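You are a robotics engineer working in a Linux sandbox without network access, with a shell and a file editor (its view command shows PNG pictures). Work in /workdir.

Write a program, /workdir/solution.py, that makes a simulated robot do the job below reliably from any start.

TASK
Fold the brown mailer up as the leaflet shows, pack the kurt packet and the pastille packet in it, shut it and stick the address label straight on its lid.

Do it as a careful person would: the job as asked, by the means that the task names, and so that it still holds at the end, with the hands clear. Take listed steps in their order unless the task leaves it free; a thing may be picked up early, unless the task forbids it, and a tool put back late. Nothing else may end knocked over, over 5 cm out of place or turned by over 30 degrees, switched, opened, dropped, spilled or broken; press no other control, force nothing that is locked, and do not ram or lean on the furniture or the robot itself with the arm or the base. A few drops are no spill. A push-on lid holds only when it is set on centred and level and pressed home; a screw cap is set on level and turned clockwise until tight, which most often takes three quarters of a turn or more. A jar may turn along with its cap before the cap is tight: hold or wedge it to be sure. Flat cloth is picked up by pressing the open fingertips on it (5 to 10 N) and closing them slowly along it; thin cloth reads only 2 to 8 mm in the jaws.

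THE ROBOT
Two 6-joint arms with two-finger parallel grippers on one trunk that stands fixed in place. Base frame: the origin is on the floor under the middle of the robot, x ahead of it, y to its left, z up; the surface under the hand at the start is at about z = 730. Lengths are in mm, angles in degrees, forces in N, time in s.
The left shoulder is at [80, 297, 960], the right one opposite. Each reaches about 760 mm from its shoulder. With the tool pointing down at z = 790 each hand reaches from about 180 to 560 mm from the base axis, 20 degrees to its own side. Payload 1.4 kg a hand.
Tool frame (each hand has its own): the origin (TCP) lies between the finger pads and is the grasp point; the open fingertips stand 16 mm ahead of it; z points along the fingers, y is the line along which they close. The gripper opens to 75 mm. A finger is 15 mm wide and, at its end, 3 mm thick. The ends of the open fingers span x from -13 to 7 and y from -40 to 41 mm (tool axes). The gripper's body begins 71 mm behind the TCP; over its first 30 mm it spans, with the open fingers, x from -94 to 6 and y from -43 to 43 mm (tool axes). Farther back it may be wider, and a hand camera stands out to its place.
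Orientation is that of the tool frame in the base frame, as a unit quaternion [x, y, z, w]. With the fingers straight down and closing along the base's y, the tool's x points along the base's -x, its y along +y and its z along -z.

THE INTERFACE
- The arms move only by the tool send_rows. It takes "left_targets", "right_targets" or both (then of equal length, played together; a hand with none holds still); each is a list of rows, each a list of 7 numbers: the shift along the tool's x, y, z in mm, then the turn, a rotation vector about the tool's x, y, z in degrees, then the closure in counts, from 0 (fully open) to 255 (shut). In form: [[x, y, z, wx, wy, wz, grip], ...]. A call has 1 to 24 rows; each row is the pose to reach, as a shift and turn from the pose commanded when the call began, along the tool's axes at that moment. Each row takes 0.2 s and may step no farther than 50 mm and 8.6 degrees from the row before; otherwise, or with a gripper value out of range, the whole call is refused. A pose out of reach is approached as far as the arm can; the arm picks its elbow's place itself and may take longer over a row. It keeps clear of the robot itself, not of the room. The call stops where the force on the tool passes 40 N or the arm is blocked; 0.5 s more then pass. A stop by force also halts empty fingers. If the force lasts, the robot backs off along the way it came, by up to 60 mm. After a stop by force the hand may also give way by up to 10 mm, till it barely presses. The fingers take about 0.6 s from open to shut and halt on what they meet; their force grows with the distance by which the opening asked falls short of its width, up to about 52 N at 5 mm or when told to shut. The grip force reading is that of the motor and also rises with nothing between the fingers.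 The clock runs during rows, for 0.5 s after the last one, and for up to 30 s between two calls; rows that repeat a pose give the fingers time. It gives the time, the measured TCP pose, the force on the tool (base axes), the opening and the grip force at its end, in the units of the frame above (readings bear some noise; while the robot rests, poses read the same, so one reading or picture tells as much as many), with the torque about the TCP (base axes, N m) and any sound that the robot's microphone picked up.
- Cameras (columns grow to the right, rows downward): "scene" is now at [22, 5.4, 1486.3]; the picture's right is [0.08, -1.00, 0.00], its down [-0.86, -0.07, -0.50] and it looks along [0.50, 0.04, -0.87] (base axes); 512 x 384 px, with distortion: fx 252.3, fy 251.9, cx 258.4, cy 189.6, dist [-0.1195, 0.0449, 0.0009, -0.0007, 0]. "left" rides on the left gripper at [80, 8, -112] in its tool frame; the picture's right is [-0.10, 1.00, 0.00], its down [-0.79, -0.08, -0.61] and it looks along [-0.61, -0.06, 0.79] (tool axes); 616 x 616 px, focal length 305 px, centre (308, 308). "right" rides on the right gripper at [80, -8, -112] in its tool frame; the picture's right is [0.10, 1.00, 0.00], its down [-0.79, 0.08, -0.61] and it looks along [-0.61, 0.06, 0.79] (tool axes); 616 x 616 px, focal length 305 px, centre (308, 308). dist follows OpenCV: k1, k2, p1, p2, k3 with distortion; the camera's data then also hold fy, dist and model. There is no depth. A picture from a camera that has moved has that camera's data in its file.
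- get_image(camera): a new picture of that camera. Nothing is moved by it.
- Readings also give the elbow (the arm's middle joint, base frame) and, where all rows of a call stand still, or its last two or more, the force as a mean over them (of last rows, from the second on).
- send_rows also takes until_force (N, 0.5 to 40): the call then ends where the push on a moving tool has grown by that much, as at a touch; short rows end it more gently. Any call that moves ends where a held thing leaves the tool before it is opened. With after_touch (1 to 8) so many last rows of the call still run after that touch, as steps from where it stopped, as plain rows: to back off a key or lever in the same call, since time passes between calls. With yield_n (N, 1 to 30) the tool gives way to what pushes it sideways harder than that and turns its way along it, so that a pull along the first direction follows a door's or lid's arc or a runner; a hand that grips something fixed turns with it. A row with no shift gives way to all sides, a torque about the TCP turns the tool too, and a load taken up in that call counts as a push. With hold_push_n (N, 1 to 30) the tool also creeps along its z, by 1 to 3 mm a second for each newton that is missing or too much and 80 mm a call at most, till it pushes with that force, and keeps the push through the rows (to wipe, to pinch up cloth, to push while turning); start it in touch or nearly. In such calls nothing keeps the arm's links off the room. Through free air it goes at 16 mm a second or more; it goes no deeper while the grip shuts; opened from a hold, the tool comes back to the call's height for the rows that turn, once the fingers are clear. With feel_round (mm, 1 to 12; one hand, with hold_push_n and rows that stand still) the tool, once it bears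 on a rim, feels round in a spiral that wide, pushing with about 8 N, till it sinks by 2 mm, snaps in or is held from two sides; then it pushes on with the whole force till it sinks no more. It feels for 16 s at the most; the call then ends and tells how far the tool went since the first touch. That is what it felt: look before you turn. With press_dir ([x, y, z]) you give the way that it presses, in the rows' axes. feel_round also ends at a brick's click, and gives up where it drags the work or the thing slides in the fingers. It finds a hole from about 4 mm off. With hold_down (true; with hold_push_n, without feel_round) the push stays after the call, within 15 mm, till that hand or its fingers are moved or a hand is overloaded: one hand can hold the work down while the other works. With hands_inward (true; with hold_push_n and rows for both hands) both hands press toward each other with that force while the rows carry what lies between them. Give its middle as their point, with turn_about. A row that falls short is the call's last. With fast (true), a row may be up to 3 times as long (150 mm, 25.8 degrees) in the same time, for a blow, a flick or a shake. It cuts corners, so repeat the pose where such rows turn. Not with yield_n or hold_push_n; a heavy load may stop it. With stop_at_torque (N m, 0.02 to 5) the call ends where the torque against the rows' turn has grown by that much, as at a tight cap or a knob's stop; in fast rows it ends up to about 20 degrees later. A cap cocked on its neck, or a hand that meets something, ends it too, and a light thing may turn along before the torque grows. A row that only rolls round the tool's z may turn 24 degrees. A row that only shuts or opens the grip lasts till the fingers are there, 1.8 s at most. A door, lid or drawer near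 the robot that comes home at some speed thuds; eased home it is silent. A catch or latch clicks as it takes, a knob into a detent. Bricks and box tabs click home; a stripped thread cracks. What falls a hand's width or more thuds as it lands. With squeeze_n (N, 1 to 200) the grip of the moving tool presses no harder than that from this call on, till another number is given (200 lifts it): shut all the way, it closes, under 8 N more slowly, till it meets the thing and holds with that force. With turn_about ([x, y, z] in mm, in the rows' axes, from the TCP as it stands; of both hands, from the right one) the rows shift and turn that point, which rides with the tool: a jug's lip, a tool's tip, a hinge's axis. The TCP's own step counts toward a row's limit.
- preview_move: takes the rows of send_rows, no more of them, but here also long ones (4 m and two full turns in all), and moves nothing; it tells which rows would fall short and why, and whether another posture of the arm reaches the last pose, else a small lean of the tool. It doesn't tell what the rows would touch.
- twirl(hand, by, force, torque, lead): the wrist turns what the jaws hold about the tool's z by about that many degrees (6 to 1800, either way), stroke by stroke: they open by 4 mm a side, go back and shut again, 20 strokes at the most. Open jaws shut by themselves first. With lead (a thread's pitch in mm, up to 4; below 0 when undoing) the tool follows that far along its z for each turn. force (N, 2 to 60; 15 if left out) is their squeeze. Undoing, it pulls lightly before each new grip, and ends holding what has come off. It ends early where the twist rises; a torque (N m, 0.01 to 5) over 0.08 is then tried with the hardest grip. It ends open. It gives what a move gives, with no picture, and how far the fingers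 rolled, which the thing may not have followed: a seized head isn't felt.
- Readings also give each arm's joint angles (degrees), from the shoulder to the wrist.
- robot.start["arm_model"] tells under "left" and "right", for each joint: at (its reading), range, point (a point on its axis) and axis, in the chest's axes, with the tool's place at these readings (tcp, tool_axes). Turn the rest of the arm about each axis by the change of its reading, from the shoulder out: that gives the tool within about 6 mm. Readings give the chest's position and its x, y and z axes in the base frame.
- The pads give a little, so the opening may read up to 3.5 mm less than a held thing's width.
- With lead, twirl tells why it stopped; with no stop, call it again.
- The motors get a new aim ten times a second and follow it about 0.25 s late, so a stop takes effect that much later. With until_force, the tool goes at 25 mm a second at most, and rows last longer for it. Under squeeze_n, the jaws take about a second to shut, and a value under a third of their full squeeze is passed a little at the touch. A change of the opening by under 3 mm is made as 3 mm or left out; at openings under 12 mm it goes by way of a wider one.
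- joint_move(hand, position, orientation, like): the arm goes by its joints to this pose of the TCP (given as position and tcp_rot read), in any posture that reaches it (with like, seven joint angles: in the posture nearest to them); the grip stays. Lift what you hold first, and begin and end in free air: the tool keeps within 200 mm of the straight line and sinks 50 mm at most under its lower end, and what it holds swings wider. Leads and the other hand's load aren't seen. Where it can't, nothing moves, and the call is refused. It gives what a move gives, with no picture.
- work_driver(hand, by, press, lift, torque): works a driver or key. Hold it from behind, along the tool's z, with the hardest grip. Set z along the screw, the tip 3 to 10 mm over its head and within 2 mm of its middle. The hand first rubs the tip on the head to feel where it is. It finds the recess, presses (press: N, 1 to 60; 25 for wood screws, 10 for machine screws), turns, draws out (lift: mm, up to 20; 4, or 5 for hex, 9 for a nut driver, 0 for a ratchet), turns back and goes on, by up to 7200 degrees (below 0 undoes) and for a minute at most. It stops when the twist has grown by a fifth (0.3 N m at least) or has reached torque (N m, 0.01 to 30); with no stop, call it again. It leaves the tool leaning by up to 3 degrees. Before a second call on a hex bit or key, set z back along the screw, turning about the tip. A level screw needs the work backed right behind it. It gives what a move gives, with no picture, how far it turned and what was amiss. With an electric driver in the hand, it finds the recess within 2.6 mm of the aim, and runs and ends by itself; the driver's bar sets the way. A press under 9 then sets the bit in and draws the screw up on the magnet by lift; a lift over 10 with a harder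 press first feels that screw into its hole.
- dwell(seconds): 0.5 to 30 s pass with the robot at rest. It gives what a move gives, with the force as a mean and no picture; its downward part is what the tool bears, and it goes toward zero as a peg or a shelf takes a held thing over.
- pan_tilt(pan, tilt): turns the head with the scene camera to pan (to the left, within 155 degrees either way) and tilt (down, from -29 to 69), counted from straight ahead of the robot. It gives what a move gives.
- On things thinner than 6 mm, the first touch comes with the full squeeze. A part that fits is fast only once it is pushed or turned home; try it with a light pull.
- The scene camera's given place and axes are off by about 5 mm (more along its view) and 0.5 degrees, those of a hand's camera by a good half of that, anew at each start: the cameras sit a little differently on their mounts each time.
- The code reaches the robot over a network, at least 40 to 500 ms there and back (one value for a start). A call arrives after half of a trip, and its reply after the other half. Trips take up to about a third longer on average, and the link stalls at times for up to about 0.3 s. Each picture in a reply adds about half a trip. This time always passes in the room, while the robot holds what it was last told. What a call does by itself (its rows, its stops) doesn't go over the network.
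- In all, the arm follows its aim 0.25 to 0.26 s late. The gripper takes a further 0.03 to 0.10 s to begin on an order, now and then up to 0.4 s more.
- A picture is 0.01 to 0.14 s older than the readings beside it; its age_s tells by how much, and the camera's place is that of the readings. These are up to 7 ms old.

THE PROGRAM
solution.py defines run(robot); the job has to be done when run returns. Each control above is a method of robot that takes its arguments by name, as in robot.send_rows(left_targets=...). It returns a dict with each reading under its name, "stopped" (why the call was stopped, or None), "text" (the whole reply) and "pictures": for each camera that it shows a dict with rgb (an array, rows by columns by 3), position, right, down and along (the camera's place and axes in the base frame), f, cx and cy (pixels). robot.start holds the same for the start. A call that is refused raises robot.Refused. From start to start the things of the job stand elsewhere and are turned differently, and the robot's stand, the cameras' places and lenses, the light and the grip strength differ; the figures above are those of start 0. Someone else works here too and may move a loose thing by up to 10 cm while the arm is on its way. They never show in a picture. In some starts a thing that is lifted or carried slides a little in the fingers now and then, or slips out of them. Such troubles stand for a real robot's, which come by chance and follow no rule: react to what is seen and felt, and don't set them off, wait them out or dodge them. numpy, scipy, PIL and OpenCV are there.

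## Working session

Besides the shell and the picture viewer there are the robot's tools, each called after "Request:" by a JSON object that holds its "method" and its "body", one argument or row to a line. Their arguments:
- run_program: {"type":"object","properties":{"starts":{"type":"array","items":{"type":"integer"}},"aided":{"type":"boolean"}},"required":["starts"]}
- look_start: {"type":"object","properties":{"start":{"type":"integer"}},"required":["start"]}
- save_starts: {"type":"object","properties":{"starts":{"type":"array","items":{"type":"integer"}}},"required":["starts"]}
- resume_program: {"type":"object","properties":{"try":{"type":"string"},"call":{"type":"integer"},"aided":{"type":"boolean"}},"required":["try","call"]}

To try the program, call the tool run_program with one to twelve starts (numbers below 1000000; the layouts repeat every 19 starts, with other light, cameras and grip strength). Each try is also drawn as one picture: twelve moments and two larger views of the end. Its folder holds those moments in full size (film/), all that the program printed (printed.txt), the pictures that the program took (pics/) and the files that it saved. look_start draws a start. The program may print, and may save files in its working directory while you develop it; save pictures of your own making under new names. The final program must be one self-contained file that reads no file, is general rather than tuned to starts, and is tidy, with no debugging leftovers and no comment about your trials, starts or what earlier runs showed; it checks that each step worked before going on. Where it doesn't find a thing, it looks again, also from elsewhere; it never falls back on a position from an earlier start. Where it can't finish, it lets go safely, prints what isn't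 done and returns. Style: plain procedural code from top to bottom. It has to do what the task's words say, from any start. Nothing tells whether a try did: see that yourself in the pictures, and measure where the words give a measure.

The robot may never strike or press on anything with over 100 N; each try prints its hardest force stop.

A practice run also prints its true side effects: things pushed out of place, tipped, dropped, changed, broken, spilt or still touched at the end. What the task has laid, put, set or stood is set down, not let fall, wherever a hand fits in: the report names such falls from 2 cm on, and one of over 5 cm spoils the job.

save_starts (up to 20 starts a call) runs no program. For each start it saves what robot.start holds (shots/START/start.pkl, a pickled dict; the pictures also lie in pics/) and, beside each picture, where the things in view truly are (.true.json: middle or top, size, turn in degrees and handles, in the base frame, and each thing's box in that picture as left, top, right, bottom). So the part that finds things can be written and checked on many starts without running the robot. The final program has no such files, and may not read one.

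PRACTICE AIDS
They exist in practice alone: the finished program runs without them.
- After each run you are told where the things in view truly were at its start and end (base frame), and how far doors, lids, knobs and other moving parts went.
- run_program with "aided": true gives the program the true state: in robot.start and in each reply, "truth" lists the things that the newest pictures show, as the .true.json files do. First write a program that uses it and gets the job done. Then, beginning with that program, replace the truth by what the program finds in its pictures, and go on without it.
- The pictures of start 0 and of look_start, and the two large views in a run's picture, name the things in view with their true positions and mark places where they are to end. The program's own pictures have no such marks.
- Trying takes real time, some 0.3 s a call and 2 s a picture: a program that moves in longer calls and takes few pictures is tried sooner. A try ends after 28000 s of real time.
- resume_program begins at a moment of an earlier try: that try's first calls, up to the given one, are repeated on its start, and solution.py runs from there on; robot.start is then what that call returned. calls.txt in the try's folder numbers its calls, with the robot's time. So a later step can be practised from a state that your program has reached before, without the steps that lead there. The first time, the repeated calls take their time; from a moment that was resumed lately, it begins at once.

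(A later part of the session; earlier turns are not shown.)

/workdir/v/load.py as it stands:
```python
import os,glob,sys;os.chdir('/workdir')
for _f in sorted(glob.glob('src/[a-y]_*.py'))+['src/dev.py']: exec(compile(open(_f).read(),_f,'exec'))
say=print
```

```bash
cd /workdir; cat src/f_drag.py
```

```text
# ---------------------------------------------------------------- making room and bringing the blank into place

def look(*guesses, holding=False, **spread):
    """Brings the mailer's state up to date. Each guess holds angles that may have come about; spread widens its place."""
    free = [name for guess in guesses for name in guess] + [name for name in ('front', 'back') if 4 < S.box[name] < 80]
    spread = {'x': 6, 'y': 6, 'yaw': 3, **{name: 2 if name == 'front' else 6 for name in free if name not in PLACE}, **spread}
    guesses = [{**S.box, **guess} for guess in guesses or [{}]]
    move({h: stay(h, hold=1) for h in SIDE})
    views = [take_view(name) for name in ('scene', 'left', 'right')]
    S.box, share = fit_mailer(views, guesses, spread);seen(views, spread, share)
    if share < (0.35 if holding else 0.55):
        if not holding:
            recover()
            views = [overview()]
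        found = [box for box in (find_mailer(views[0], guess) for guess in guesses) if box]
        if not found:
            raise GiveUp('the mailer is not where or as it should be')
        S.box, share = fit_mailer(views, found, spread);seen(views, spread, share)


def slanted(out, outward, backward=15.0):
    """A tool that closes along the level direction out and leans that way, and toward the robot, as does its camera."""
    ahead = np.cross(out, UP) * np.sign(out[1])
    return turn(np.cross(UP, out) * outward) @ turn(np.cross(ahead, UP) * backward) @ tool(-UP, np.cross(UP, ahead))


def touching(p, R):
    """Where the middle of the shut fingertips is when their lowest corner rests at the height of p."""
    return p - UP * min(R[2] @ (x, y, 17) for x in (-9, 7) for y in (-3, 3)) + UP * (R[2] @ TIP)


def own_side(h):
    return vec(0, SIDE[h], 0)


def pressing_tool(h, p):
    """A tool for pressing on p that leans to its own side, where it grips best, and as far back as the reach needs."""
    ahead = p[0] - shoulder(h)[0]
    return slanted(own_side(h), np.interp(SIDE[h] * p[1], (200, 330), (40, 20)), np.interp(ahead, (220, 330, 420, 540), (0, 15, 15, 35)))


def drag(tracks, load, over=TABLE + 110):
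    """Presses shut fingertips on the first point of each track and draws what is under them along it."""
    fly({h: route(h, P[0] + 22 * UP, pressing_tool(h, P[0]), opening=0, over=over) for h, P in tracks.items()})
    ways = {}
    for h, P in tracks.items():
        first, last = pressing_tool(h, P[0]), pressing_tool(h, P[-1])
        ways[h] = pin(P[0], first, load)
        P = np.array([touching(p, pressing_tool(h, p)) for p in P])
        ways[h] += [way(p, pressing_tool(h, p), load * (0.4 * (p - before) / max(4, np.linalg.norm(p - before)) - UP), step=50, swing=9)
                    for before, p in zip(P, P[1:])]
        ways[h] += [way(P[-1], last, ways[h][-1].force, hold=1), way(P[-1], last, -load / 3 * UP), way(P[-1], last), way(P[-1] + 15 * UP, last), way(P[-1] + 95 * UP, last, step=45, hold=2)]
    move(ways)


def move(ways, **options):
    if not go(ways, **options):
        raise Stopped('an arm met something')


def holds(h, thickness):
    return thickness * 0.75 - 1.6 < width(h) < thickness + 6


def check_grip(h, thickness):
    if not holds(h, thickness):
        raise Stopped('the %s hand missed its grip' % h)


def recover():
    """Lets go of the mailer and takes both hands up into free air."""
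    for _ in range(3):
        ways = {}
        for h in SIDE:
            now = stay(h)
            back = now.p - 40 * now.R[:, 2] * (now.p[2] < TABLE + 130)
            ways[h] = [way(now.p, now.R, opening=max(20, S.arm[h].opening, width(h) + 10), hold=2), way(back, now.R, step=20),
                       way(back + max(0, TABLE + 130 - back[2]) * UP, now.R, step=25)]
        if go(ways, squeeze_n=200):
            break
    anchor()


def eased(length, step):
    """Shares of a way, row by row, that begin and end gently."""
    n = max(2, int(np.ceil(length / step)) + 1)
    return np.interp(np.arange(n + 1), [0, 1, n - 1, n], [0, 0.5, n - 1.5, n - 1]) / (n - 1) if n > 2 else vec(0, 0.5, 1)


def outline(box, extra=()):
    """Points round the mailer in its own axes, with extra ones for the hands."""
    P = placed({**box, 'x': 0, 'y': 0, 'yaw': 0}, EDGE_PANEL[::5], EDGE_POINT[::5])[:, :2]
    return np.vstack([P, *extra])


def laid(P, places):
    """These points of the mailer in the room, for each place (x, y, yaw)."""
    x, y, yaw = np.moveaxis(np.asarray(places, float)[..., None], -2, 0)
    return np.stack([x + P[:, 0] * cos(yaw) - P[:, 1] * sin(yaw), y + P[:, 0] * sin(yaw) + P[:, 1] * cos(yaw)], -1)


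def crowding(P, places):
    return (np.maximum(0, 25 - on_map(S.clear, laid(P, places)).min(-1)) / 5) ** 2


def best_place(P, wish, slack):
    """The place nearest to the wish at which these points of the mailer are clear of the feeder and the leaflet."""
    places = np.array(np.meshgrid(*[np.linspace(-2.5, 2.5, n) * s + w for n, s, w in zip((11, 21, 5), slack, wish)])).reshape(3, -1).T
    places = places[places[:, 0] > S.front + 105]
    return places[(crowding(P, places) + (((places - wish) / (np.array(slack) + 1e-6)) ** 2).sum(1)).argmin()]


def best_path(P, start, goal, share=1.0, held=False):
    """Places from start to goal, bowed out so that the mailer touches nothing; unless it is held, it may turn either way."""
    t, middle, paths, costs = np.linspace(0, share, 25)[:, None], P.mean(0)[None], [], []
    a, b = laid(middle, start), laid(middle, goal)
    short = wrap(goal[2] - start[2])
    for swing in (short, short - 360 * np.sign(short))[:1 if held else 2]:
        yaw = start[2] + swing * t
        for bow in (np.mgrid[-10:11:10, -20:61:20] if held else np.mgrid[-100:101:20, -100:101:20]).reshape(2, -1).T:
            line = a + (b - a) * t + bow * np.sin(np.pi * t)
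            path = np.hstack([line - laid(middle, np.hstack([0 * line, yaw]))[:, 0], yaw])
            paths.append(path)
            costs.append(crowding(P, path).max() + crowding(P, path).mean() + (bow ** 2).sum() / 3000 + abs(swing) / 15
                         + (max(0, S.front + 80 - line[:, 0].min()) / 10) ** 2)
    return paths[np.argmin(costs)]


def best_stroke(path):
    """Tracks for two fingertips on the blank that take it as far along the path as the arms allow."""
    spots = np.array([(x, y) for x in range(-180, 181, 20) for y in range(-80, 261, 20)
                      if abs(x) < 50 or abs(y) < 30 or (abs(x) < 110 and abs(y) < 90)], float)
    for n in range(len(path), 2, -1):
        P = laid(spots, path[:n])
        length = np.linalg.norm(np.diff(P, axis=0), axis=2).sum(0)
        spare = {h: np.minimum.reduce([590 - r, r - 260, 2 * (P[..., 0] - max(S.front + 20, 250)), 0 * r + 4 * (190 - length)]).min(0)
                 for h in SIDE for r in [np.linalg.norm(P - shoulder(h)[:2], axis=2)]}
        apart = P[::3, :, None] - P[::3, None]
        span = np.linalg.norm(apart[0], axis=2)
        score = np.minimum.reduce([np.minimum(spare['left'][:, None], spare['right']) / 2, span - 200,
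                                   np.minimum(apart[..., 1].min(0), P[-1, :, None, 1] - P[-1, :, 1]) - 130])
        for k in np.argsort(-score, axis=None)[:12]:
            if score.flat[k] < 0:
                break
            tracks = {h: np.insert(P[:, i], 2, TABLE + CARD, axis=1) for h, i in zip(SIDE, np.unravel_index(k, score.shape))}
            if all(room_for_both({h: (T[i], pressing_tool(h, T[i])) for h, T in tracks.items()}) > 0 for i in (0, n // 2, n - 1)):
                t = eased(max(np.linalg.norm(np.diff(T, axis=0), axis=1).sum() for T in tracks.values()), 22) * (n - 1)
                return {h: np.column_stack([np.interp(t, np.arange(n), c) for c in T.T]) for h, T in tracks.items()}, path[round(0.75 * (n - 1))]
    raise GiveUp('the mailer lies out of reach')


def room_for_both(poses):
    bodies = {h: balls(h, joints_for(h, p, R), 0) for h, (p, R) in poses.items()}
    return min(room(h, p, R, others=bodies[OTHER[h]]) for h, (p, R) in poses.items())


def place_of(box):
    return vec(*(box[n] for n in PLACE))


def is_at(goal, leeway=1.0):
    miss = place_of(S.box) - goal
    return np.hypot(*miss[:2]) < 15 * leeway and abs(wrap(miss[2])) < 5 * leeway


def drag_blank(goal):
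    for _ in range(12):
        if is_at(goal):
            return
        beyond = vec(0, 0, np.clip(wrap(goal[2] - S.box['yaw']), -3, 3))
        tracks, reached = best_stroke(best_path(outline(S.box), place_of(S.box), goal + beyond, 1.15))
        try:
            drag(tracks, 6)
        except Stopped:
            recover()
        S.box.update(zip(PLACE, reached));say('stroke to', reached)
        look(x=20, y=20, yaw=10)
    if not is_at(goal, 2):
        raise GiveUp('the blank would not slide into place')


def plan_places():
    """Where the mailer is to lie for its front and back, and for the rest; and the points that it sweeps on its way."""
    flat = outline(S.box)
    walled = outline({**S.box, 'front': 75, 'back': 75})
    S.first_place = best_place(outline(S.box, [(x, -215) for x in (-10, 50, 110)]), (410, -15, -4), (20, 50, 6))
    hand = np.array([(250, -140), (250, -80), (300, -80), (325, -30), (330, 10), (325, 50)])
    S.place_for = {'right': best_place(np.vstack([walled, hand]), (430, 50, -90), (8, 60, 0)),
                   'left': best_place(np.minimum(np.vstack([walled, hand]), (200, 400)), (430, -35, -90), (8, 50, 0))}
    paths = [(flat, best_path(flat, place_of(S.box), S.first_place)), (walled, best_path(walled, S.first_place, S.place_for['right'], held=True))]
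    hands = [laid(np.array([(-30, 350), (30, 350)]), S.first_place), laid(np.array([(-275, -30), (-275, 30)]), S.place_for['left'])]
    return np.vstack([laid(P, path).reshape(-1, 2) for P, path in paths] + hands)


def parking_spot(name, swept, must=False):
    """The nearest free spot to the left to which the packet can be pushed in a straight line, and how bad that spot is."""
    start, other = S.things[name].top[:2], S.things[PACKETS[1 - PACKETS.index(name)]].top[:2]
    spots = np.vstack([start, np.mgrid[220:560:10, 200:560:10].reshape(2, -1).T])
    lines = start + np.linspace(0.15, 1, 12)[:, None, None] * (spots - start)
    blank = laid(outline(S.box), place_of(S.box))
    reach, length = (np.linalg.norm(spots - p, axis=1) for p in (shoulder('left')[:2], start))
    on = (spots - start) / (length[:, None] + 1e-6)
    behind = start - 77 * on
    lacks = [80 - cKDTree(swept).query(spots)[0], 65 - on_map(S.bare, spots), 125 - np.linalg.norm(spots - other, axis=1),
             (reach - 490) * (length > 0), (95 - np.linalg.norm(lines - other, axis=2).min(0)) / 2,
             (55 - cKDTree(blank).query(lines)[0].min(0)) / 2, 50 - on_map(S.clear, lines).min(0),
             np.minimum(350 - spots[:, 0], 530 - spots[:, 1]) * (length > 0), (270 - reach) * (length > 0),
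             np.minimum(205 + 45 * on[:, 0].clip(0) - behind[:, 0], 470 - behind[:, 1]) * (length > 0), (45 - length) * must]
    cost = np.sum(np.maximum(0, lacks) ** 2, 0) / 10 + length / 10 + 25 * (length > 0)
    return spots[cost.argmin()], cost.min()


def seek(name, h):
    """Looks for a thing with a hand's camera where it was last seen, else with the head, turned ever farther toward it."""
    for attempt in range(4):
        last = S.things.get(name)
        aim = vec(430, 330 * SIDE[h], TABLE) if last is None else last.top
        hover(h, aim + (15 * attempt, -10 * attempt * SIDE[h], 0), 140 + 30 * attempt)
        found = find_thing(take_view(h), name, near=None if last is None else last.top)
        if found:
            S.things[name] = found;say('  found',name,found.top,found.yaw,'%.2f'%found.score,[truth().get(name.replace('label','address label'),{}).get(k) for k in('centre','yaw')])
            return found
        fly({h: rest(h)})
        if attempt:
            heard(S.robot.pan_tilt(pan=(attempt - 1) * 15 * SIDE[h], tilt=58))
        S.things[name] = find_thing(take_view('scene'), name) or last;say('  not seen',name,S.things[name])
    raise GiveUp('the %s was not found' % name)


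def hover(h, p, height):
    """Brings a hand's camera to see p a little short of the fingertips."""
    away = (p - shoulder(h))[:2]
    heading, reach = np.degrees(np.arctan2(away[1], away[0])), np.linalg.norm(away)

    def placing(angle, distance):
        return np.r_[shoulder(h)[:2] + distance * vec(cos(heading), sin(heading)), p[2] + height - 40], lean(heading + 180, angle)

    def cost(choice):
        tip, R = placing(*choice)
        _, down, ahead = apply(inverse(pose(tip - R @ TIP, R) @ S.mount[h]), p)
        q = joints_for(h, tip, R)
        spare = min(4 * (joint_margin(q) - 3), gap_to_stand(h, balls(h, q, 75)) - 25)
        return abs(np.degrees(np.arctan2(down, ahead)) + 24) + abs(choice[0]) / 4 + ahead / 30 + max(0, -spare)

    tip, R = placing(*min(((angle, distance) for angle in range(-30, 31, 5) for distance in reach + np.arange(-200, 101, 20)), key=cost))
    fly({h: route(h, tip, R, opening=75, over=TABLE + 110) + [way(tip, R, hold=1)]})


def park_packets(swept):
    """Slides the packets out of the mailer's way and into good reach."""
    for _ in range(6):
        spots = {name: parking_spot(name, swept) for name in PACKETS}
        moves = [name for name in PACKETS if np.linalg.norm(spots[name][0] - S.things[name].top[:2]) > 20]
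        if not moves:
            return
        name = min(moves, key=lambda name: spots[name][1])
        seek(name, 'left')
        shove(name, parking_spot(name, swept)[0])


def shove(name, spot):
    """Pushes a packet to this spot with the tips of the half-open fingers."""
    packet = S.things[name]
    if np.linalg.norm(spot - packet.top[:2]) < 10:
        return
    on = unit(np.r_[spot - packet.top[:2], 0]);say('park', name, packet.top, spot)
    start = np.r_[packet.top[:2], TABLE + 6] - (abs(on @ rz(packet.yaw)) @ (28, 53, 0) + 24) * on
    end = np.r_[spot, TABLE + 6] - 38 * on

    def pusher(p, side, angle):
        R = turn(unit(np.cross(p - shoulder('left'), UP)) * angle) @ tool(-UP, side * np.cross(on, UP))
        return touching(p, R) + 23 * abs(R[2, 1]) * UP, R

    def cost(p, side, angle):
        tip, R = pusher(p, side, angle)
        return abs(angle) + sum(3 * max(0, 12 - room('left', tip + z * UP, R, 44)) + 3 * max(0, 18 - margin_of('left', way(tip + z * UP, R))) for z in (0, 70))

    def best_angle(p, side):
        return min(range(-20, 61, 5), key=lambda angle: cost(p, side, angle))

    side = min((1, -1), key=lambda side: sum(cost(p, side, best_angle(p, side)) for p in (start, end)))
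    angles = [best_angle(p, side) for p in (start, end)]
    track = [pusher(start + (end - start) * t, side, np.interp(t, (0, 1), angles)) for t in eased(np.linalg.norm(end - start), 18)]
    (p, R), (last, turned) = track[0], track[-1]
    try:
        fly({'left': route('left', p + 45 * UP, R, opening=44, over=TABLE + 110)})
        move({'left': [way(p + 15 * UP, R), way(p, R, step=8)] + [way(*pose_there, step=45) for pose_there in track[1:] + track[-1:]]
              + [way(last - 15 * on, turned), way(last - 15 * on + 60 * UP, turned)]})
    except Stopped:
        recover()
    packet.top = np.r_[spot, packet.top[2]]
    seek(name, 'left')


def get_ready():
    calibrate_on_blank(far_poses)
    S.things = {name: find_thing(S.overview, name) for name in LOOKS}
    for name in LOOKS:
        if S.things[name] is None:
            seek(name, 'left' if name in PACKETS else 'right')
    survey(S.overview)
    swept = plan_places();say('places', S.first_place, S.place_for)
    park_packets(swept)
    drag_blank(S.first_place)
    calibrate_on_blank(working_poses);set_gauge()
    drag_blank(S.first_place)
```

```bash
cd /workdir; sed -n '/^def reopen/,/^def upright/p' v/src_070/h_pack.py; cat src/dev.py; cat tr.sh lg.sh sm.sh mocks.sh; ls runs | tail -14
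```

```text
def reopen():
    """Lifts a lid that has come down with its tuck outside half way again."""
    lid = S.box['lid']
    skew = max(range(56, 79, 2), key=lambda skew: margin_of('right', by_tuck(skew, 90 - lid, lid)))
    take_tuck(skew, 90 - lid, lid)
    move({'right': [by_tuck(skew, 45, 45)] + leave_tuck(skew, 50, 38)})


def upright(h, forward, aside):

# ---- development helpers
import os,re,pickle,time
np.set_printoptions(precision=1,suppress=True,linewidth=220)
def say(*a):
    open('log.txt','a').write(' '.join(str(x) for x in a)+'\n')
def note(r):
    extra=[l for l in r['text'].split('\n') if l.strip() and not l.startswith(('time_s','left_','right_','chest','head','stops so','left joints allow','right joints allow'))]
    if extra: say('  TEXT',r['time_s'],[e[:230] for e in extra])
    if r.get('sound') or r.get('sounds'): say('  SOUND',r.get('sound'),r.get('sounds'))
    if 'truth' in r: S.truth=r['truth']
    record(r)
def start_no():
    m=re.search(r'start(\d+)',os.getcwd());return int(m.group(1)) if m else None
def truth(): return {t['name'].replace('brown mailer ',''):t for t in getattr(S,'truth',None) or S.robot.start.get('truth',[])}
def snap(c):
    r=S.robot.get_image(camera=c)
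    if 'truth' in r: S.truth=r['truth']
    return r['pictures'][c]
def M(*p): return apply(S.M,p)
def Md(*d): return S.M[:3,:3]@np.array(d,float)
def true_frame():
    m=truth()['brown mailer'];S.M=pose([m['centre'][0],m['centre'][1],730],rz(m['yaw']))
SHORT={'front wall':'F','back wall':'B','lid':'lid','tuck flap':'tuck'}
for _s in('left','right'):
    for _a,_b in(('front ear','fe'),('back ear','be'),('outer wall','o'),('wall top','t'),('inner wall','i'),('lid wing','w')): SHORT[_s+' '+_a]=_b+_s[0].upper()
def angles(): return {SHORT.get(k,k):round(v['now']) for k,v in truth().items() if abs(v.get('now',0))>1}
def rep(h,tag=''):
    m=truth().get('brown mailer',{})
    say(tag,h[0],'t',S.last['time_s'],'at',apply(inverse(S.M),where(h)),'dq',true_joints(h)-S.arm[h].aim,'F',S.M[:3,:3].T@S.last[h+'_ft_force'],'w',width(h),m.get('centre'),m.get('yaw'),m.get('tilt'),str(angles()).replace("'",''))
def checkpoint(name):
    d={k:v for k,v in vars(S).items() if k not in('robot','views','rounds','overview','fits','found','rec')};d['last']={k:v for k,v in S.last.items() if k!='pictures'}
    pickle.dump(d,open(f'/workdir/ck/{start_no()}_{S.last["time_s"]:.1f}.pkl','wb'));say('CHECKPOINT',name,S.last['time_s'])
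def restore(robot):
    import glob
    t=robot.start['time_s']
    if t<0.5: return False
    fs=glob.glob(f'/workdir/ck/{start_no()}_*.pkl');f=min(fs,key=lambda f:(round(abs(float(f.rsplit('_',1)[1][:-4])-t),1),-os.path.getmtime(f)))
    vars(S).update(pickle.load(open(f,'rb')));S.robot=robot;say('RESTORED',f,t);return True
LONG={'front wall':'front','back wall':'back','lid':'lid','tuck flap':'tuck'}
for _s in('left','right'):
    for _a,_b in(('front ear','front ear'),('back ear','back ear'),('outer wall','outer'),('wall top','top'),('inner wall','inner'),('lid wing','wing')): LONG[_s+' '+_a]=_s+' '+_b
def true_box():
    t=truth();b=dict(getattr(S,'box',None) or flat_blank(0,0,0));m=t.get('brown mailer')
    if m: b.update(x=m['centre'][0],y=m['centre'][1],yaw=m['yaw'])
    b.update({LONG[k]:v['now'] for k,v in t.items() if k in LONG});return b
def draw_fit(view,box,camera=None,size=400):
    camera=camera_pose(view) if camera is None else camera;im=view.rgb.copy();k=3 if view.name=='scene' else 1
    if hasattr(view,'kind'): im[view.kind==0]=im[view.kind==0]//2+[0,0,70]
    e=find_edges(view,camera,box,3) if hasattr(view,'kind') else None
    im=cv2.resize(im,None,fx=k,fy=k,interpolation=cv2.INTER_CUBIC)
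    for T,slab in zip(frames(box).values(),SLABS): cv2.polylines(im,[np.rint(((pixels(view,camera,apply(T,slab.mean(0)))+.5)*k-.5).clip(-4000,4000)).astype(np.int32)],True,(255,255,0),1)
    if e:
        for p in e.uv: cv2.circle(im,tuple(np.rint((p+.5)*k-.5).astype(int).tolist()),2,(0,255,0),-1)
    if k==3:
        u,v=((pixels(view,camera,vec(box['x']+30,box['y'],760)))*3).astype(int);u=np.clip(u,308,1228);v=np.clip(v,308,844);im=im[v-308:v+308,u-308:u+308]
    else: im=im[::-1,::-1]
    return cv2.resize(im,(size,size),interpolation=cv2.INTER_AREA)
def sheet(ims,path,cols=4):
    ims=list(ims)+[ims[0]*0]*(-len(ims)%cols);cv2.imwrite(path,np.vstack([np.hstack(ims[i:i+cols]) for i in range(0,len(ims),cols)])[...,::-1])
def seen(views,spread,share):
    t=true_box();S.nlook=getattr(S,'nlook',0)+1
    say('  LOOK',S.nlook,'t%.0f'%S.last['time_s'],'share %.2f'%share,' '.join('%s %.0f(%.0f)'%(n,S.box[n],t[n]) for n in spread))
    sheet([draw_fit(v,S.box) for v in views],'look%02d.jpg'%S.nlook,len(views))
    pickle.dump(([SimpleNamespace(**{k:x for k,x in vars(v).items() if k not in('red','light','kind')}) for v in views],S.err,S.mount,S.box,t,spread),open('look%02d.pkl'%S.nlook,'wb'))
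_move=move
def rel(h): return apply(inverse(frames(S.box)['base']),where(h))
def brief(tag=''):
    m=truth().get('brown mailer',{});B=inverse(frames(S.box)['base'])
    if getattr(S,'slip',0) and m:
        TB=inverse(frames(true_box())['base']);say('    ',tag,*['%s on%s off%s F%s'%(h[0],apply(TB,where(h)).round().astype(int),(where(h)-stay(h).p).round().astype(int),np.round(S.last[h+'_ft_force']).astype(int)) for h in S.moved],m['centre'],m['yaw']);return
    say('   ',tag,'t%.1f'%S.last['time_s'],*['%s aim%s off%s w%.0f'%(h[0],apply(B,stay(h).p).round().astype(int),(B[:3,:3]@(where(h)-stay(h).p)).round().astype(int),width(h))+(' f%s'%(B[:3,:3]@S.last[h+'_ft_force']).round().astype(int) if getattr(S,'forces',0) else '') for h in S.moved[:1]],'box',apply(B,m.get('centre',[0,0,0])).round().astype(int),'%.0f'%wrap(m.get('yaw',0)-S.box['yaw']),' '.join('%s%d'%(k,v) for k,v in sorted(angles().items()) if not getattr(S,'only',None) or re.search(S.only,k)))
def move(ways,**o):
    k=getattr(S,'trace',0);S.moved=list(ways)
    if not k or o.get('until_force'): return _move(ways,**o)
    ways={h:[SimpleNamespace(**{**vars(w),'hold':0}) for w in(W if isinstance(W,list) else[W]) for _ in range(w.hold+1)] for h,W in ways.items()}
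    for i in range(0,max(map(len,ways.values())),k):
        try: _move({h:W[i:i+k] for h,W in ways.items() if W[i:i+k]},**o)
        finally: both('') if getattr(S,'both',0) else brief('row%d'%(i+k))
def get_picture(name): return snap(name)

def friction_reading(h,q):
    T,P,axes=chain(h,q);J=np.linalg.inv(np.hstack([np.cross(axes,T[:3,3]-P)/1000,axes]))[:3]*STIFFNESS*np.radians(PLAY)
    return np.linalg.norm(J@np.array(np.meshgrid(*[[-1,1]]*6)).reshape(6,-1),axis=0).max()
def card_points(box):
    out=[];names=[]
    for (n,p),T in zip(PANELS.items(),frames(box).values()):
        lo,hi=p.outline.min(0),p.outline.max(0);g=np.mgrid[lo[0]:hi[0]:4,lo[1]:hi[1]:4].reshape(2,-1).T
        g=np.array([q for q in g if cv2.pointPolygonTest(p.outline.astype(np.float32),tuple(map(float,q)),False)>=0])
        out.append(apply(T,np.insert(g,2,1.5,axis=1)));names+=[n]*len(g)
    return np.vstack(out),names
def graze(routes,tag,least=6,first=0):
    if not hasattr(S,'box'): return
    P,names=card_points(S.box);tree=cKDTree(P);bodies={}
    for h,W in routes.items():
        worst=(99,);prev=S.arm[h]
        for i,arm in enumerate(plan_rows(h,W if isinstance(W,list) else [W])):
            for t in(.5,1):
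                B=balls(h,prev.aim+(arm.aim-prev.aim)*t,arm.opening)[first:];d,k=tree.query(B[:,:3]);d=d-B[:,3];j=d.argmin()
                g=gap_to_stand(h,balls(h,prev.aim+(arm.aim-prev.aim)*t,arm.opening))-8
                if g<worst[0]: worst=(round(g),'row',i,'stand')
                if d[j]<worst[0]: worst=(round(d[j]),'row',i,'ball',int(j+first),names[k[j]])
            prev=arm
        f=sys._getframe(1)
        while f.f_code.co_name in('move','go','fly'): f=f.f_back
        if worst[0]<least: say('  GRAZE',tag,'t%.0f'%S.last['time_s'],h,f.f_code.co_name,place_of(S.box),*worst)
if 'mock' in os.getcwd():
    _fly=fly;_go=go
    def fly(routes): graze(routes,'fly');_fly(routes)
    def go(ways,**o):
        if not o.get('fast'): graze(ways,'move',4,6)
        for h,W in ways.items():
            rows=plan_rows(h,W if isinstance(W,list) else [W]);w=max((friction_reading(h,a.aim),i) for i,a in enumerate(rows))
            f=sys._getframe(1)
            while f.f_code.co_name in('move','go','fly'): f=f.f_back
            if w[0]>24: say('  GRAZE friction t%.0f'%S.last['time_s'],'fly' if o.get('fast') else 'move',h,round(w[0]),rows[w[1]].aim.round(),f.f_code.co_name)
        r=_go(ways,**o);g=gap_between(*[balls(h,S.arm[h].aim,S.arm[h].opening) for h in SIDE])
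        if g<15: say('  GRAZE arms t%.0f'%S.last['time_s'],round(g),*[rel(h).round() for h in SIDE])
        return r

def fine(h,tag):
    b=true_box();B=inverse(frames(b)['base']);tip=apply(B@frames(b)[h+' inner'],(ACROSS[h]*231.5,33,1.5));z=B[:3,:3]@tool_pose(h,true_joints(h))[:3,2]
    say('    ',tag,h[0],'t%.1f'%S.last['time_s'],'o%.1f t%.1f i%.1f F%.1f B%.1f'%tuple(b[n] for n in(h+' outer',h+' top',h+' inner','front','back')),'tab x%.1f z%.1f'%(abs(tip[0]),tip[2]),'tip',apply(B,where(h)).round().astype(int),'tilt %.0f'%np.degrees(np.arcsin(z[0]*ACROSS[h])),'w%.1f g%.0f'%(width(h),S.last[h+'_gripper_force']),'boxtilt',truth().get('brown mailer',{}).get('tilt'),'z',*[truth().get(n,{}).get('centre',[0]*3)[2]-763 for n in('front wall','back wall','left outer wall')])
def both(tag):
    b=true_box();B=inverse(frames(b)['base'])
    say('    ',tag,'t%.1f'%S.last['time_s'],'B%.1f lid%.1f tuck%.1f wL%.1f wR%.1f'%tuple(b[n] for n in('back','lid','tuck','left wing','right wing')),'box',place_of(b),truth().get('brown mailer',{}).get('centre',[0]*3)[2],truth().get('brown mailer',{}).get('tilt'),*['%s%s off%s rot%s f%s'%(h[0],apply(B,where(h)).round().astype(int),(B[:3,:3]@(where(h)-stay(h).p)).round().astype(int),(B[:3,:3]@turn_of(tool_pose(h,true_joints(h))[:3,:3]@stay(h).R.T)).round().astype(int),(B[:3,:3]@S.last[h+'_ft_force']).round().astype(int)) for h in S.moved])

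def lab(tag):
    if 'mock' in os.getcwd(): return
    if tag not in('pinched','peeled','over','laid','left go','end'): return
    V=[take_view(n) for n in(('left','scene') if tag in('over','laid') else ('right','scene') if tag in('pinched','peeled') else ('scene',) if tag=='left go' else ('left','right','scene'))]
    pickle.dump(([SimpleNamespace(**{k:x for k,x in vars(v).items() if k not in('red','light','kind')}) for v in V],S.err,S.mount,S.box,truth(),None),open('lab_%s.pkl'%tag,'wb'))
    t=truth().get('address label',{});b=true_box();B=inverse(frames(b)['base']);f=truth().get('label feeder',{})
    say('    LAB',tag,'t%.1f'%S.last['time_s'],t.get('centre'),t.get('yaw'),t.get('tilt'),'on box',apply(B,t.get('centre',[0,0,0])).round(),'%.0f'%wrap(t.get('yaw',0)-b['yaw']),'tip',where('right').round(),(where('right')-stay('right').p).round(),'w%.1f'%width('right'),'f',np.round(S.last['right_ft_force']),'feeder',f.get('centre'),'lid%.1f'%b['lid'],place_of(b))
def profile(tag):
    if 'mock' in os.getcwd(): return
    views=[take_view(n) for n in('scene','left','right')];b,sh=fit_mailer(views,S.box,{'x':5,'y':5,'yaw':3,'lid':8,'tuck':15});t=true_box()
    say('    PROFILE',tag,'share %.2f'%sh,*['%s %.0f(%.0f)'%(n,b[n],t[n]) for n in('x','y','yaw','lid','tuck')])

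import sys
def set_gauge():
    if truth().get('brown mailer'): S.gauge=frames(true_box())['base']@inverse(frames(S.box)['base']);say('gauge',place_of(S.box),place_of(true_box()))
def record(r):
    S.rec=r
_go0=go
def go(ways,**o):
    ok=_go0(ways,**o);m=truth().get('brown mailer')
    if not m or not hasattr(S,'box') or not S.box: return ok
    f=sys._getframe(1)
    while f.f_code.co_name in('move','go','fly'): f=f.f_back
    B=inverse(frames(true_box())['base'])@getattr(S,'gauge',np.eye(4));old=getattr(S,'old_angles',{});A={**old,**{SHORT[k]:round(v['now']) for k,v in truth().items() if k in SHORT}};S.old_angles=A
    I=lambda v:','.join('%d'%round(x) for x in v)
    open('trace.txt','a').write('%.1f %s%s %s box %s,%d,%d %s\n'%(S.last['time_s'],f.f_code.co_name,'' if ok else ' STOP',' '.join('%s %s o%s f%s w%d'%(h[0].upper(),I(apply(B,where(h))),I(B[:3,:3]@(where(h)-stay(h).p)),I(B[:3,:3]@S.last[h+'_ft_force']),width(h)) for h in ways),I(m['centre']),m['yaw'],m.get('tilt',0),' '.join('%s%d'%(k,A.get(k,0)) for k in sorted(set(A)|set(old)) if abs(A.get(k,0)-old.get(k,0))>0)))
    return ok
def hand_points(h,q,opening):
    T=tool_pose(h,q);y=opening/2+3
    P=[(x,v,z) for x in(-94,-44,6) for v in(-43,0,43) for z in(-71,-101)]+[(x,s*y,16) for x in(-9,7) for s in(1,-1)]+[(x,s*(y+8),-30) for x in(-45,7) for s in(1,-1)]
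    B=balls(h,q,opening)[10:]
    return np.vstack([apply(T,P),B[:,:3]-B[:,3:]*UP])
if 'mock' in os.getcwd():
    _go2=go
    def go(ways,**o):
        f=sys._getframe(1)
        while f.f_code.co_name in('move','go','fly'): f=f.f_back
        L=getattr(S,'things',{}).get('label')
        if L is not None and 'right' in ways and f.f_code.co_name not in('take_label','peel','scoop'):
            W=ways['right'];prev=S.arm['right'];P=[]
            for a in plan_rows('right',W if isinstance(W,list) else[W]):
                P+=[hand_points('right',prev.aim+(a.aim-prev.aim)*t,a.opening) for t in(.33,.67,1)];prev=a
            P=np.vstack(P);Q=(P-L.top)@rz(L.yaw)
            d=np.linalg.norm(np.maximum(np.maximum(vec(-60,-26,-75)-Q,Q-vec(60,92,0)),0),axis=1);k=d.argmin()
            if d[k]<22: say('  GRAZE feeder t%.0f'%S.last['time_s'],f.f_code.co_name,'gap',round(d[k]),'at',apply(inverse(frames(S.box)['base']),P[k]).round())
        return _go2(ways,**o)
# tr.sh RUN_START from to : trace and log lines between times
d=/workdir/runs/$1; awk -v a=$2 -v b=$3 '$1>=a && $1<=b' $d/trace.txt | grep -v " look " | sed 's/,73[12],/,/;s/,0 / /;s/ box / b/' | cut -c1-${4:-200}
cut -c1-${2:-190} $(ls -d runs/*start$1 | tail -1)/log.txt | sed 's/  */ /g; s/\[ /[/g'
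cd /workdir; for d in runs/$1_*; do echo "${d#*start}: $(grep -a -E 'CHECKPOINT|FAILED|GAVE|TEXT.*stopped' $d/log.txt | sed -E 's/CHECKPOINT ([a-zA-Z]*) ([0-9]*).*/\1\2/; s/ *TEXT ([0-9]*).*row ([0-9]*) \((.).*\): (.{22}).*/STOP\1\3/; s/ *FAILED/!/' | tr -d "'" | tr '\n' ' ')"; done
cd /workdir; for s in $*; do echo $s; done | xargs -P2 -I{} sh -c 'N=400 python3 v/mock.py {} > /tmp/mock_{}.txt 2>&1'
for s in $*; do echo "== $s $(grep -a places /tmp/mock_start$s/log.txt | sed 's/array//g')"; awk '/GAVE|arms|stand$|Error|File|feeder/ || (/friction/ && $6>36 && $4=="move")' /tmp/mock_$s.txt | head -10; done
070_start240
070_start241
071_start239
071_start242
071_start243
071_start244
071_start245
071_start246
071_start247
071_start248
071_start249
071_start250
071_start252
071_start257
```

```bash
cd /workdir; sh tr.sh 071_start242 70 100 230 | head -40; cat v/orient3.py | head -60
```

```text
74.2 shove L -468,77,75 o-5,4,8 f0,3,-2 w44 b331,-115,-107 
77.6 hover L -517,59,112 o-2,-2,-6 f-5,11,-1 w74 b331,-115,-107 
81.5 hover L -517,80,122 o-3,-1,4 f3,-10 w74 b331,-115,-107,0 
85.7 shove L -490,141,46 o4,-13,-11 f-1,3,1 w44 b331,-115,-107 
87.5 shove STOP L -496,146,19 o0,0 f3,-11,2 w44 b331,-115,-107,0 
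89.8 recover L -491,133,114 o-1,1,-16 f-1,0,-4 w54 R 418,-35,255 o0,0 f-1,-1,-2 w74 b331,-115,-107,0 
93.7 hover L -515,61,122 o0,0,4 f5,-12,-2 w74 b331,-115,-107 
97.6 hover L -511,83,123 o1,2,5 f6,-15,-2 w74 b331,-115,-107 
exec(open('/workdir/v/load.py').read())
vars(S).update(pickle.load(open('/workdir/ck/234_543.1.pkl','rb')))
def evalpose(h,w,tree,skip=6):
    pt=TIP if w.point is None else np.array(w.point,float)
    q=joints_for(h,w.p,w.R,pt);arm=SimpleNamespace(aim=q,point=pt,force=w.force);qs=q+1.08*give(h,arm)
    B=balls(h,q,0);d=(tree.query(B[skip:,:3])[0]-B[skip:,3]).min()
    return SimpleNamespace(m=min(joint_margin(q),joint_margin(qs)),card=d,fr=friction_reading(h,q),stand=min(gap_to_stand(h,B),gap_to_stand(h,balls(h,qs,0))),B=B,Bs=balls(h,qs,0),q=q)
got={}
def backed(approach,ways,leaving): got['w']=approach+ways+leaving
for place in((425,40,-90),(443,40,-90),(461,40,-90),(443,58,-84),(443,22,-96),(461,22,-96)):
  for f,st in((curl_tuck,dict(lid=41,tuck=20)),(tuck_in,dict(lid=40,tuck=58)),(tuck_in,dict(lid=68,tuck=50))):
    S.box.update(zip(PLACE,place),**st);tree=cKDTree(card_points(S.box)[0]);f()
    Rr=[evalpose('right',w,tree) for w in got['w']];L=[evalpose('left',behind_lid(max(0,.85*w.force@along(0,1,0))),tree) for w in got['w']]
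    print(place,f.__name__,st['lid'],'R m%.0f fr%.0f stand%.0f'%(min(r.m for r in Rr),max(r.fr for r in Rr),min(r.stand for r in Rr)),'L m%.0f card%.0f fr%.0f'%(min(r.m for r in L),L[0].card,L[0].fr),'gap %.0f %.0f'%(min(gap_between(a.B,b.B) for a,b in zip(L,Rr)),min(gap_between(a.Bs,b.Bs) for a,b in zip(L,Rr))),L[0].q.round())
S.box.update(zip(PLACE,(443,40,-90)),lid=40,tuck=58);tuck_in()
for w in got['w']: print(apply(inverse(frames(S.box)['base']),w.p).round(),(rz(90)@w.force).round(1))
```

```bash
cd /workdir; sh lg.sh 242 260 | head -24; sh tr.sh 071_start242 50 75 230; sh lg.sh 252 330 | tail -32; cat exp.py
```

```text
 calibrated [16] [0.4 1.9 3.4]
 calibrated [16] [0.4 1.8 3.4]
places [410. -15. -4.] {'right': array([430., 50., -90.]), 'left': array([430., -35., -90.])}
 found kurt packet [354. 297. 751.] 174.0 0.91 [[355.0, 296.0, 740.0], 173.0]
park kurt packet [354. 297. 751.] [350. 400.]
 found kurt packet [345. 415. 751.] -176.0 0.92 [[349.0, 412.0, 740.0], -178.0]
 found pastille packet [526. 164. 748.] 155.0 0.91 [[527.0, 162.0, 739.0], 154.0]
park pastille packet [526. 164. 748.] [540. 360.]
 found pastille packet [559. 353. 748.] 123.0 0.85 [[562.0, 350.0, 739.0], 122.0]
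 found pastille packet [559. 349. 748.] 122.0 0.92 [[562.0, 350.0, 739.0], 122.0]
park pastille packet [559. 349. 748.] [540. 360.]
 TEXT 87.5 ['stopped in row 6 (left hand): the force on the tool passed its limit at 40 N (the readings are from after the stop); the commanded pose is now the measured one']
 found pastille packet [558. 351. 748.] 123.0 0.87 [[562.0, 350.0, 739.0], 122.0]
 found pastille packet [559. 349. 748.] 122.0 0.91 [[562.0, 350.0, 739.0], 122.0]
park pastille packet [559. 349. 748.] [540. 360.]
 found pastille packet [539. 363. 748.] 128.0 0.91 [[543.0, 361.0, 739.0], 128.0]
stroke to [336. -75.9 -50.9]
 LOOK 1 t121 share 0.99 x 346(346) y -53(-53) yaw -57(-57)
stroke to [391.8 -23. -8.7]
 LOOK 2 t132 share 1.00 x 400(400) y -8(-8) yaw -19(-19)
stroke to [408.6 -14.3 -3.5]
 LOOK 3 t142 share 1.00 x 406(406) y -9(-9) yaw -10(-10)
stroke to [409.5 -14.3 -2.3]
 LOOK 4 t150 share 1.00 x 410(409) y -10(-10) yaw -7(-7)
51.8 shove L -324,-83,50 o1,-11,-2 f0,0,2 w44 b331,-115,-107 
55.9 shove L -453,-102,73 o-5,13,6 f-2,-1,-2 w44 b331,-115,-107 
59.3 hover L -510,-116,123 o-1,0,2 f5,-6 w74 b331,-115,-107,0 
64.0 hover L -317,105,120 o6,-2,2 f0,-16,-2 w74 b331,-115,-107 
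68.8 shove L -244,117,56 o-1,-6,2 f-1,-2,2 w44 b331,-115,-107 
74.2 shove L -468,77,75 o-5,4,8 f0,3,-2 w44 b331,-115,-107 
 anchor refused left [20.4 44.1 56.1 79.8 95.2 92.7]
 FAILED an arm met something on its way
 LOOK 16 t432 share 0.18 x 506(410) y -55(-7) yaw 101(-113) left outer 78(35) left top 42(0) left inner 54(1) front 60(64) back 51(38)
 TEXT 439.9 ['left hand out of reach, approached as far as the arm can: row 1 (row 1: the arm would meet the other arm; short by 17.0 mm and 1.0 degrees)']
 FAILED stage an arm met something on its way
beyond reach left [518.6 43.4 886.4] [29.2 69.5 13.6 100.5 99.4 113.5]
beyond reach left [547.2 -9.4 877.9] [33.9 72.2 13.6 100.3 102. 125.8]
beyond reach left [575.8 -62.2 869.3] [36.2 73.5 13.6 100. 103.4 131.8]
beyond reach left [575.8 -62.2 869.3] [38. 74.7 13.6 100.1 104.9 137.5]
beyond reach left [590.1 -88.6 865. ] [39. 75.3 13.6 100. 105.6 140.4]
beyond reach left [590.1 -88.6 865. ] [39.8 75.8 13.6 100. 106.4 143.1]
beyond reach left [590.1 -88.6 816.5] [39.8 76.8 13.6 99. 106.4 143.1]
beyond reach left [590.1 -88.6 816.5] [39.8 77.7 13.6 98.1 106.4 143.1]
beyond reach left [590.1 -88.6 816.5] [39.8 78.5 13.6 97.3 106.4 143.1]
beyond reach left [590.1 -88.6 816.5] [39.8 79.2 13.6 96.5 106.4 143.1]
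beyond reach left [590.1 -88.6 816.5] [39.8 79.9 13.6 95.9 106.4 143.1]
beyond reach left [518.6 43.4 886.4] [29.2 69.5 13.6 100.5 99.4 113.5]
beyond reach left [547.2 -9.4 877.9] [33.9 72.2 13.6 100.3 102. 125.8]
beyond reach left [575.8 -62.2 869.3] [36.2 73.5 13.6 100. 103.4 131.8]
beyond reach left [575.8 -62.2 869.3] [38. 74.7 13.6 100.1 104.9 137.5]
beyond reach left [590.1 -88.6 865. ] [39. 75.3 13.6 100. 105.6 140.4]
beyond reach left [590.1 -88.6 865. ] [39.8 75.8 13.6 100. 106.4 143.1]
beyond reach left [590.1 -88.6 816.5] [39.8 76.8 13.6 99. 106.4 143.1]
beyond reach left [590.1 -88.6 816.5] [39.8 77.7 13.6 98.1 106.4 143.1]
beyond reach left [590.1 -88.6 816.5] [39.8 78.5 13.6 97.3 106.4 143.1]
beyond reach left [590.1 -88.6 816.5] [39.8 79.2 13.6 96.5 106.4 143.1]
beyond reach left [590.1 -88.6 816.5] [39.8 79.9 13.6 95.9 106.4 143.1]
 TEXT 445.1 ['left hand out of reach, approached as far as the arm can: row 1 (row 1: the arm would meet the other arm; short by 24.0 mm and 3.0 degrees)', 'right hand out of reach, approached as far as the arm can: row 1 (row 1: the arm would meet the other arm; short by 14.0 mm and 1.0 degrees)', 'stopped in row 1 (left hand)
 FAILED an arm met something on its way
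 LOOK 17 t451 share 0.25 x 494(410) y -53(-7) yaw 99(-113) left outer 73(35) left top 55(0) left inner 36(1) front 63(64) back 53(38)
 TEXT 457.8 ['left hand out of reach, approached as far as the arm can: row 1 (row 1: the arm would meet the other arm; short by 15.0 mm and 1.0 degrees)']
GAVE UP an arm met something on its way 457.8 None

NAMES='ready front back carry sideR shift sideL lockL lockR pack wings shut label clear'.split()
STEPS=[(n,f) for n,(_,f) in zip(NAMES,STAGES)]
TRACE={'backed':0}

STOP={}
def work():
    for k,(name,f) in enumerate(STEPS):
        if k<getattr(S,'stage',0): continue
        S.trace=TRACE.get(name,0);S.only=None
        do(f);S.stage=k+1;checkpoint(name);say('   ',str(angles()).replace("'",'').replace(': ',''))
        if STOP.get(start_no())==name: return
def run(robot):
    begin(robot);restore(robot)
    try: work()
    except (GiveUp,robot.Refused) as e: say('GAVE UP',e,S.last['time_s'],S.last.get('stopped'))
```

```bash
cd /workdir; sh lg.sh 252 420 | grep -v "beyond reach" | tail -16 | head -10; sh tr.sh 071_start252 395 440 220; sh lg.sh 245 420 | grep -v "beyond reach" | grep -A8 -m1 "would meet"; 
```

```text
 TEXT 407.2 ['left hand out of reach, approached as far as the arm can: row 9 (row 9: the arm would meet the other arm; short by 37.0 mm and 4.0 degrees)', 'right hand out of reach, approached as far as the arm can: row 9 (row 9: the arm would meet the other arm; short by 26.0 mm and 3.0 degrees)', 'stopped in row 10 (left hand): the arm was blocked (arm near the other arm); the commanded pose is now the measured on
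 FAILED an arm met something on its way
 LOOK 14 t413 share 0.24 x 527(410) y -53(-7) yaw 99(-113) left outer 71(35) left top 46(0) left inner 58(1) front 58(64) back 48(38)
 LOOK 15 t422 share 0.52 x 530(410) y -58(-7) yaw 104(-113) left outer 62(62) left top 39(39) left inner 54(54) front 59(59) back 44(44)
 FAILED lock
 TEXT 426.8 ['left hand out of reach, approached as far as the arm can: row 9 (row 9: the arm would meet the other arm; short by 36.0 mm and 4.0 degrees)', 'right hand out of reach, approached as far as the arm can: row 9 (row 9: the arm would meet the other arm; short by 37.0 mm and 4.0 degrees)']
 anchor refused left [20.4 44.1 56.1 79.8 95.2 92.7]
 FAILED an arm met something on its way
 LOOK 16 t432 share 0.18 x 506(410) y -55(-7) yaw 101(-113) left outer 78(35) left top 42(0) left inner 54(1) front 60(64) back 51(38)
 TEXT 439.9 ['left hand out of reach, approached as far as the arm can: row 1 (row 1: the arm would meet the other arm; short by 17.0 mm and 1.0 degrees)']
398.6 recover L -87,-59,171 o0,1,4 f0,0,-4 w70 R 78,-11,154 o-2,-1,2 f-5,2,-1 w40 b410,-7,771,-113,38 lid3
402.0 overview L -386,-418,254 o0,-1,-1 f7,-1,-6 w70 R 554,-24,253 o-1,0,-2 f-4,-6,-6 w40 b410,-7,771,-113,38 
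407.2 take_front STOP L -184,-66,187 o0,0 f-3,7,2 w70 R 85,17,144 o0,0,0 f-5,4,1 w36 b410,-7,771,-113,38 
409.2 recover L -186,-63,190 o-1,2,2 f-2,7,2 w75 R 84,18,147 o0,0,3 f-4,1 w46 b410,-7,771,-113,38 
418.5 recover L -184,-67,189 o0,-1,2 f1,-4,-1 w75 R 84,18,146 o0,0,2 f0,0,1 w56 b410,-7,771,-113,38 
421.6 overview L -382,-420,255 o4,-2 f6,0,-5 w75 R 555,-24,254 o0,0,-1 f-4,-5,-4 w56 b410,-7,771,-113,38 
426.8 take_front STOP L -146,12,170 o0,0 f1,-14,-6 w69 R 26,22,136 o0,0,0 f9,-5,-2 w36 b410,-7,771,-113,38 
428.8 recover L -148,18,175 o-2,7,5 f0,-8,-4 w75 R 23,25,138 o-3,3,3 f8,-5,-1 w46 b410,-7,771,-113,38 
437.6 recover L -148,19,175 o-2,7,5 f-1,-7,-3 w75 R 24,24,138 o-3,2,2 f-5,3,2 w56 b410,-7,771,-113,38 
439.9 overview STOP L -147,14,169 o0,0 f0,3,2 w75 R 24,24,138 o0,0,0 f-5,3,1 w56 b410,-7,771,-113,38 
 TEXT 352.8 ['left hand out of reach, approached as far as the arm can: row 5 (row 5: the arm would meet the other arm; short by 41.0 mm and 2.0 degrees)']
 TEXT 354.3 ['left hand out of reach, approached as far as the arm can: row 4 (row 4: the arm would meet the other arm; short by 12.0 mm and 1.0 degrees)', 'right hand out of reach, approached as far as the arm can: row 4 (row 4: the arm would meet the other arm; short by 10.0 mm and 0.0 degrees)']
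 TEXT 355.6 ['left hand out of reach, approached as far as the arm can: row 3 (row 3: the arm would meet the other arm; short by 3.0 mm and 0.0 degrees)']
 TEXT 357.2 ['left hand out of reach, approached as far as the arm can: row 4 (row 4: the arm would meet the other arm; short by 24.0 mm and 1.0 degrees)', 'right hand out of reach, approached as far as the arm can: row 4 (row 4: the arm would meet the other arm; short by 18.0 mm and 1.0 degrees)']
 FAILED an arm met something
 LOOK 13 t360 share 0.77 x 411(411) y -46(-52) yaw -89(-90) left outer 37(38) left top 1(1) left inner 1(1) front 74(92) back 47(46)
 FAILED lock
 ends 5 5.92952430541925
 ends l t377.3 o37.0 t0.6 i0.7 F92.1 B84.8 tab x203.7 z82.9 tip [-51 -63 42] tilt -24 w3.2 g12 boxtilt 0 z 0.0 0.0 -12.0
```

```bash
cd /workdir; sh tr.sh 071_start252 340 399 220;  sh tr.sh 071_start245 340 360 220
```

```text
340.4 fold_ears L -198,-28,150 o1,0 f1,10,0 w0 R 204,-24,148 o3,2,-2 f-1,7,-1 w0 b439,16,-89,0 
348.1 take_front R 42,-84,84 o6,-6,-2 f1,1,2 w70 L -242,-8,10 o0,1,-1 f0,1,4 w75 b439,16,-89 
350.7 take_front R 39,-66,48 o-5,9,6 f3,-5,3 w2 b447,26,733,-88,1 F88 beL85 oR35
352.3 raise_side R 40,-61,83 o-2,3 f-1,-1,-4 w2 b445,22,750,-89,16 F73
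354.4 slip_under L -216,-13,16 o-4,0,-1 f-4,6,-4 w75 b443,18,749,-89,16 F74 oL3 tL1
362.2 raise_side L -259,-6,135 o-4,9,3 f3,0,-3 w40 R 36,-66,48 o0,2,6 f3,-3,16 w2 b441,15,-90 B36 F89 iL1 oL40
364.6 raise_side R 56,-67,102 o-4,7,5 f-1,0,-2 w49 b442,15,-90 B37 F67
371.5 take_front L -52,-80,84 o-2,-7,-3 f1,0,1 w70 R 96,63,116 o0,1,4 f-1,0,4 w36 b442,15,-90 
374.0 take_front L -49,-59,46 o4,7,4 f-3,-8,2 w2 b447,11,734,-90,2 F92 beR84 feL88 feR88 oL39
379.2 hold_ends R 95,58,60 o1,1,-2 f1,-2,4 w2 L -48,-61,43 o4,6,2 f-2,-4,3 w2 b447,13,-90 B38 beR92
382.6 hold_ends R 91,13,39 o1,2,6 f2,-1,18 w2 b447,13,-90 B85 beR91
383.8 hold_ends R 91,13,39 o1,2,6 f2,-1,16 w2 L -49,-60,42 o3,7,1 f0,-2,4 w2 b447,13,-90 
385.0 hold_ends STOP L -49,-60,42 o0,0 f0,-3,3 w2 b447,13,-90,0 
386.7 recover STOP L -61,-43,41 o0,0 f0,-3,0 w50 R 87,11,34 o0,0,0 f-1,5,5 w20 b425,6,737,-90,3 beR85 oL38
389.2 recover L -74,-51,129 o2,2,-1 f0,-1,-4 w60 R 86,9,99 o20,-14,-31 f1,-1,-4 w30 b406,-8,763,-112,30 B39 F64 feL82 feR86 oL35 oR36 tL0
398.6 recover L -87,-59,171 o0,1,4 f0,0,-4 w70 R 78,-11,154 o-2,-1,2 f-5,2,-1 w40 b410,-7,771,-113,38 lid3
340.3 take_front L -50,-62,46 o5,8,5 f-4,-7,2 w2 b440,-39,735,-91,2 F91 feL87 feR87 oL38 oR36
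345.2 hold_ends R 92,51,61 o0,1 f3,-5,2 w2 L -49,-62,42 o3,6,0 f-1,-4,4 w3 b438,-36,-91,0 F92 beR92 feL88 feR88
349.5 hold_ends R 91,15,38 o2,5,6 f1,2,14 w2 b438,-36,-91 B86 beR93
350.6 hold_ends R 90,15,38 o2,5,6 f2,2,14 w2 L -50,-63,41 o3,5 f-3,-4,4 w2 b438,-36,-91,0 
352.8 hold_ends STOP L -52,-65,42 o0,0 f-1,-3,-1 w50 b437,-36,-91,0 B85
354.3 recover STOP L -68,-50,47 o0,0 f0,0,-4 w60 R 84,12,33 o0,0,0 f-1,6,6 w20 b422,-42,-90,0 beR86 tR0
355.6 recover STOP L -71,-49,49 o0,0 f0,0,-4 w70 R 80,11,33 o0,0,0 f-1,6,5 w30 b421,-45,733,-90,1 B46 beR85
357.2 recover STOP L -76,-35,60 o0,0 f1,0,-6 w75 R 74,13,33 o0,0,0 f-1,6,4 w40 b411,-52,-90,0 
```

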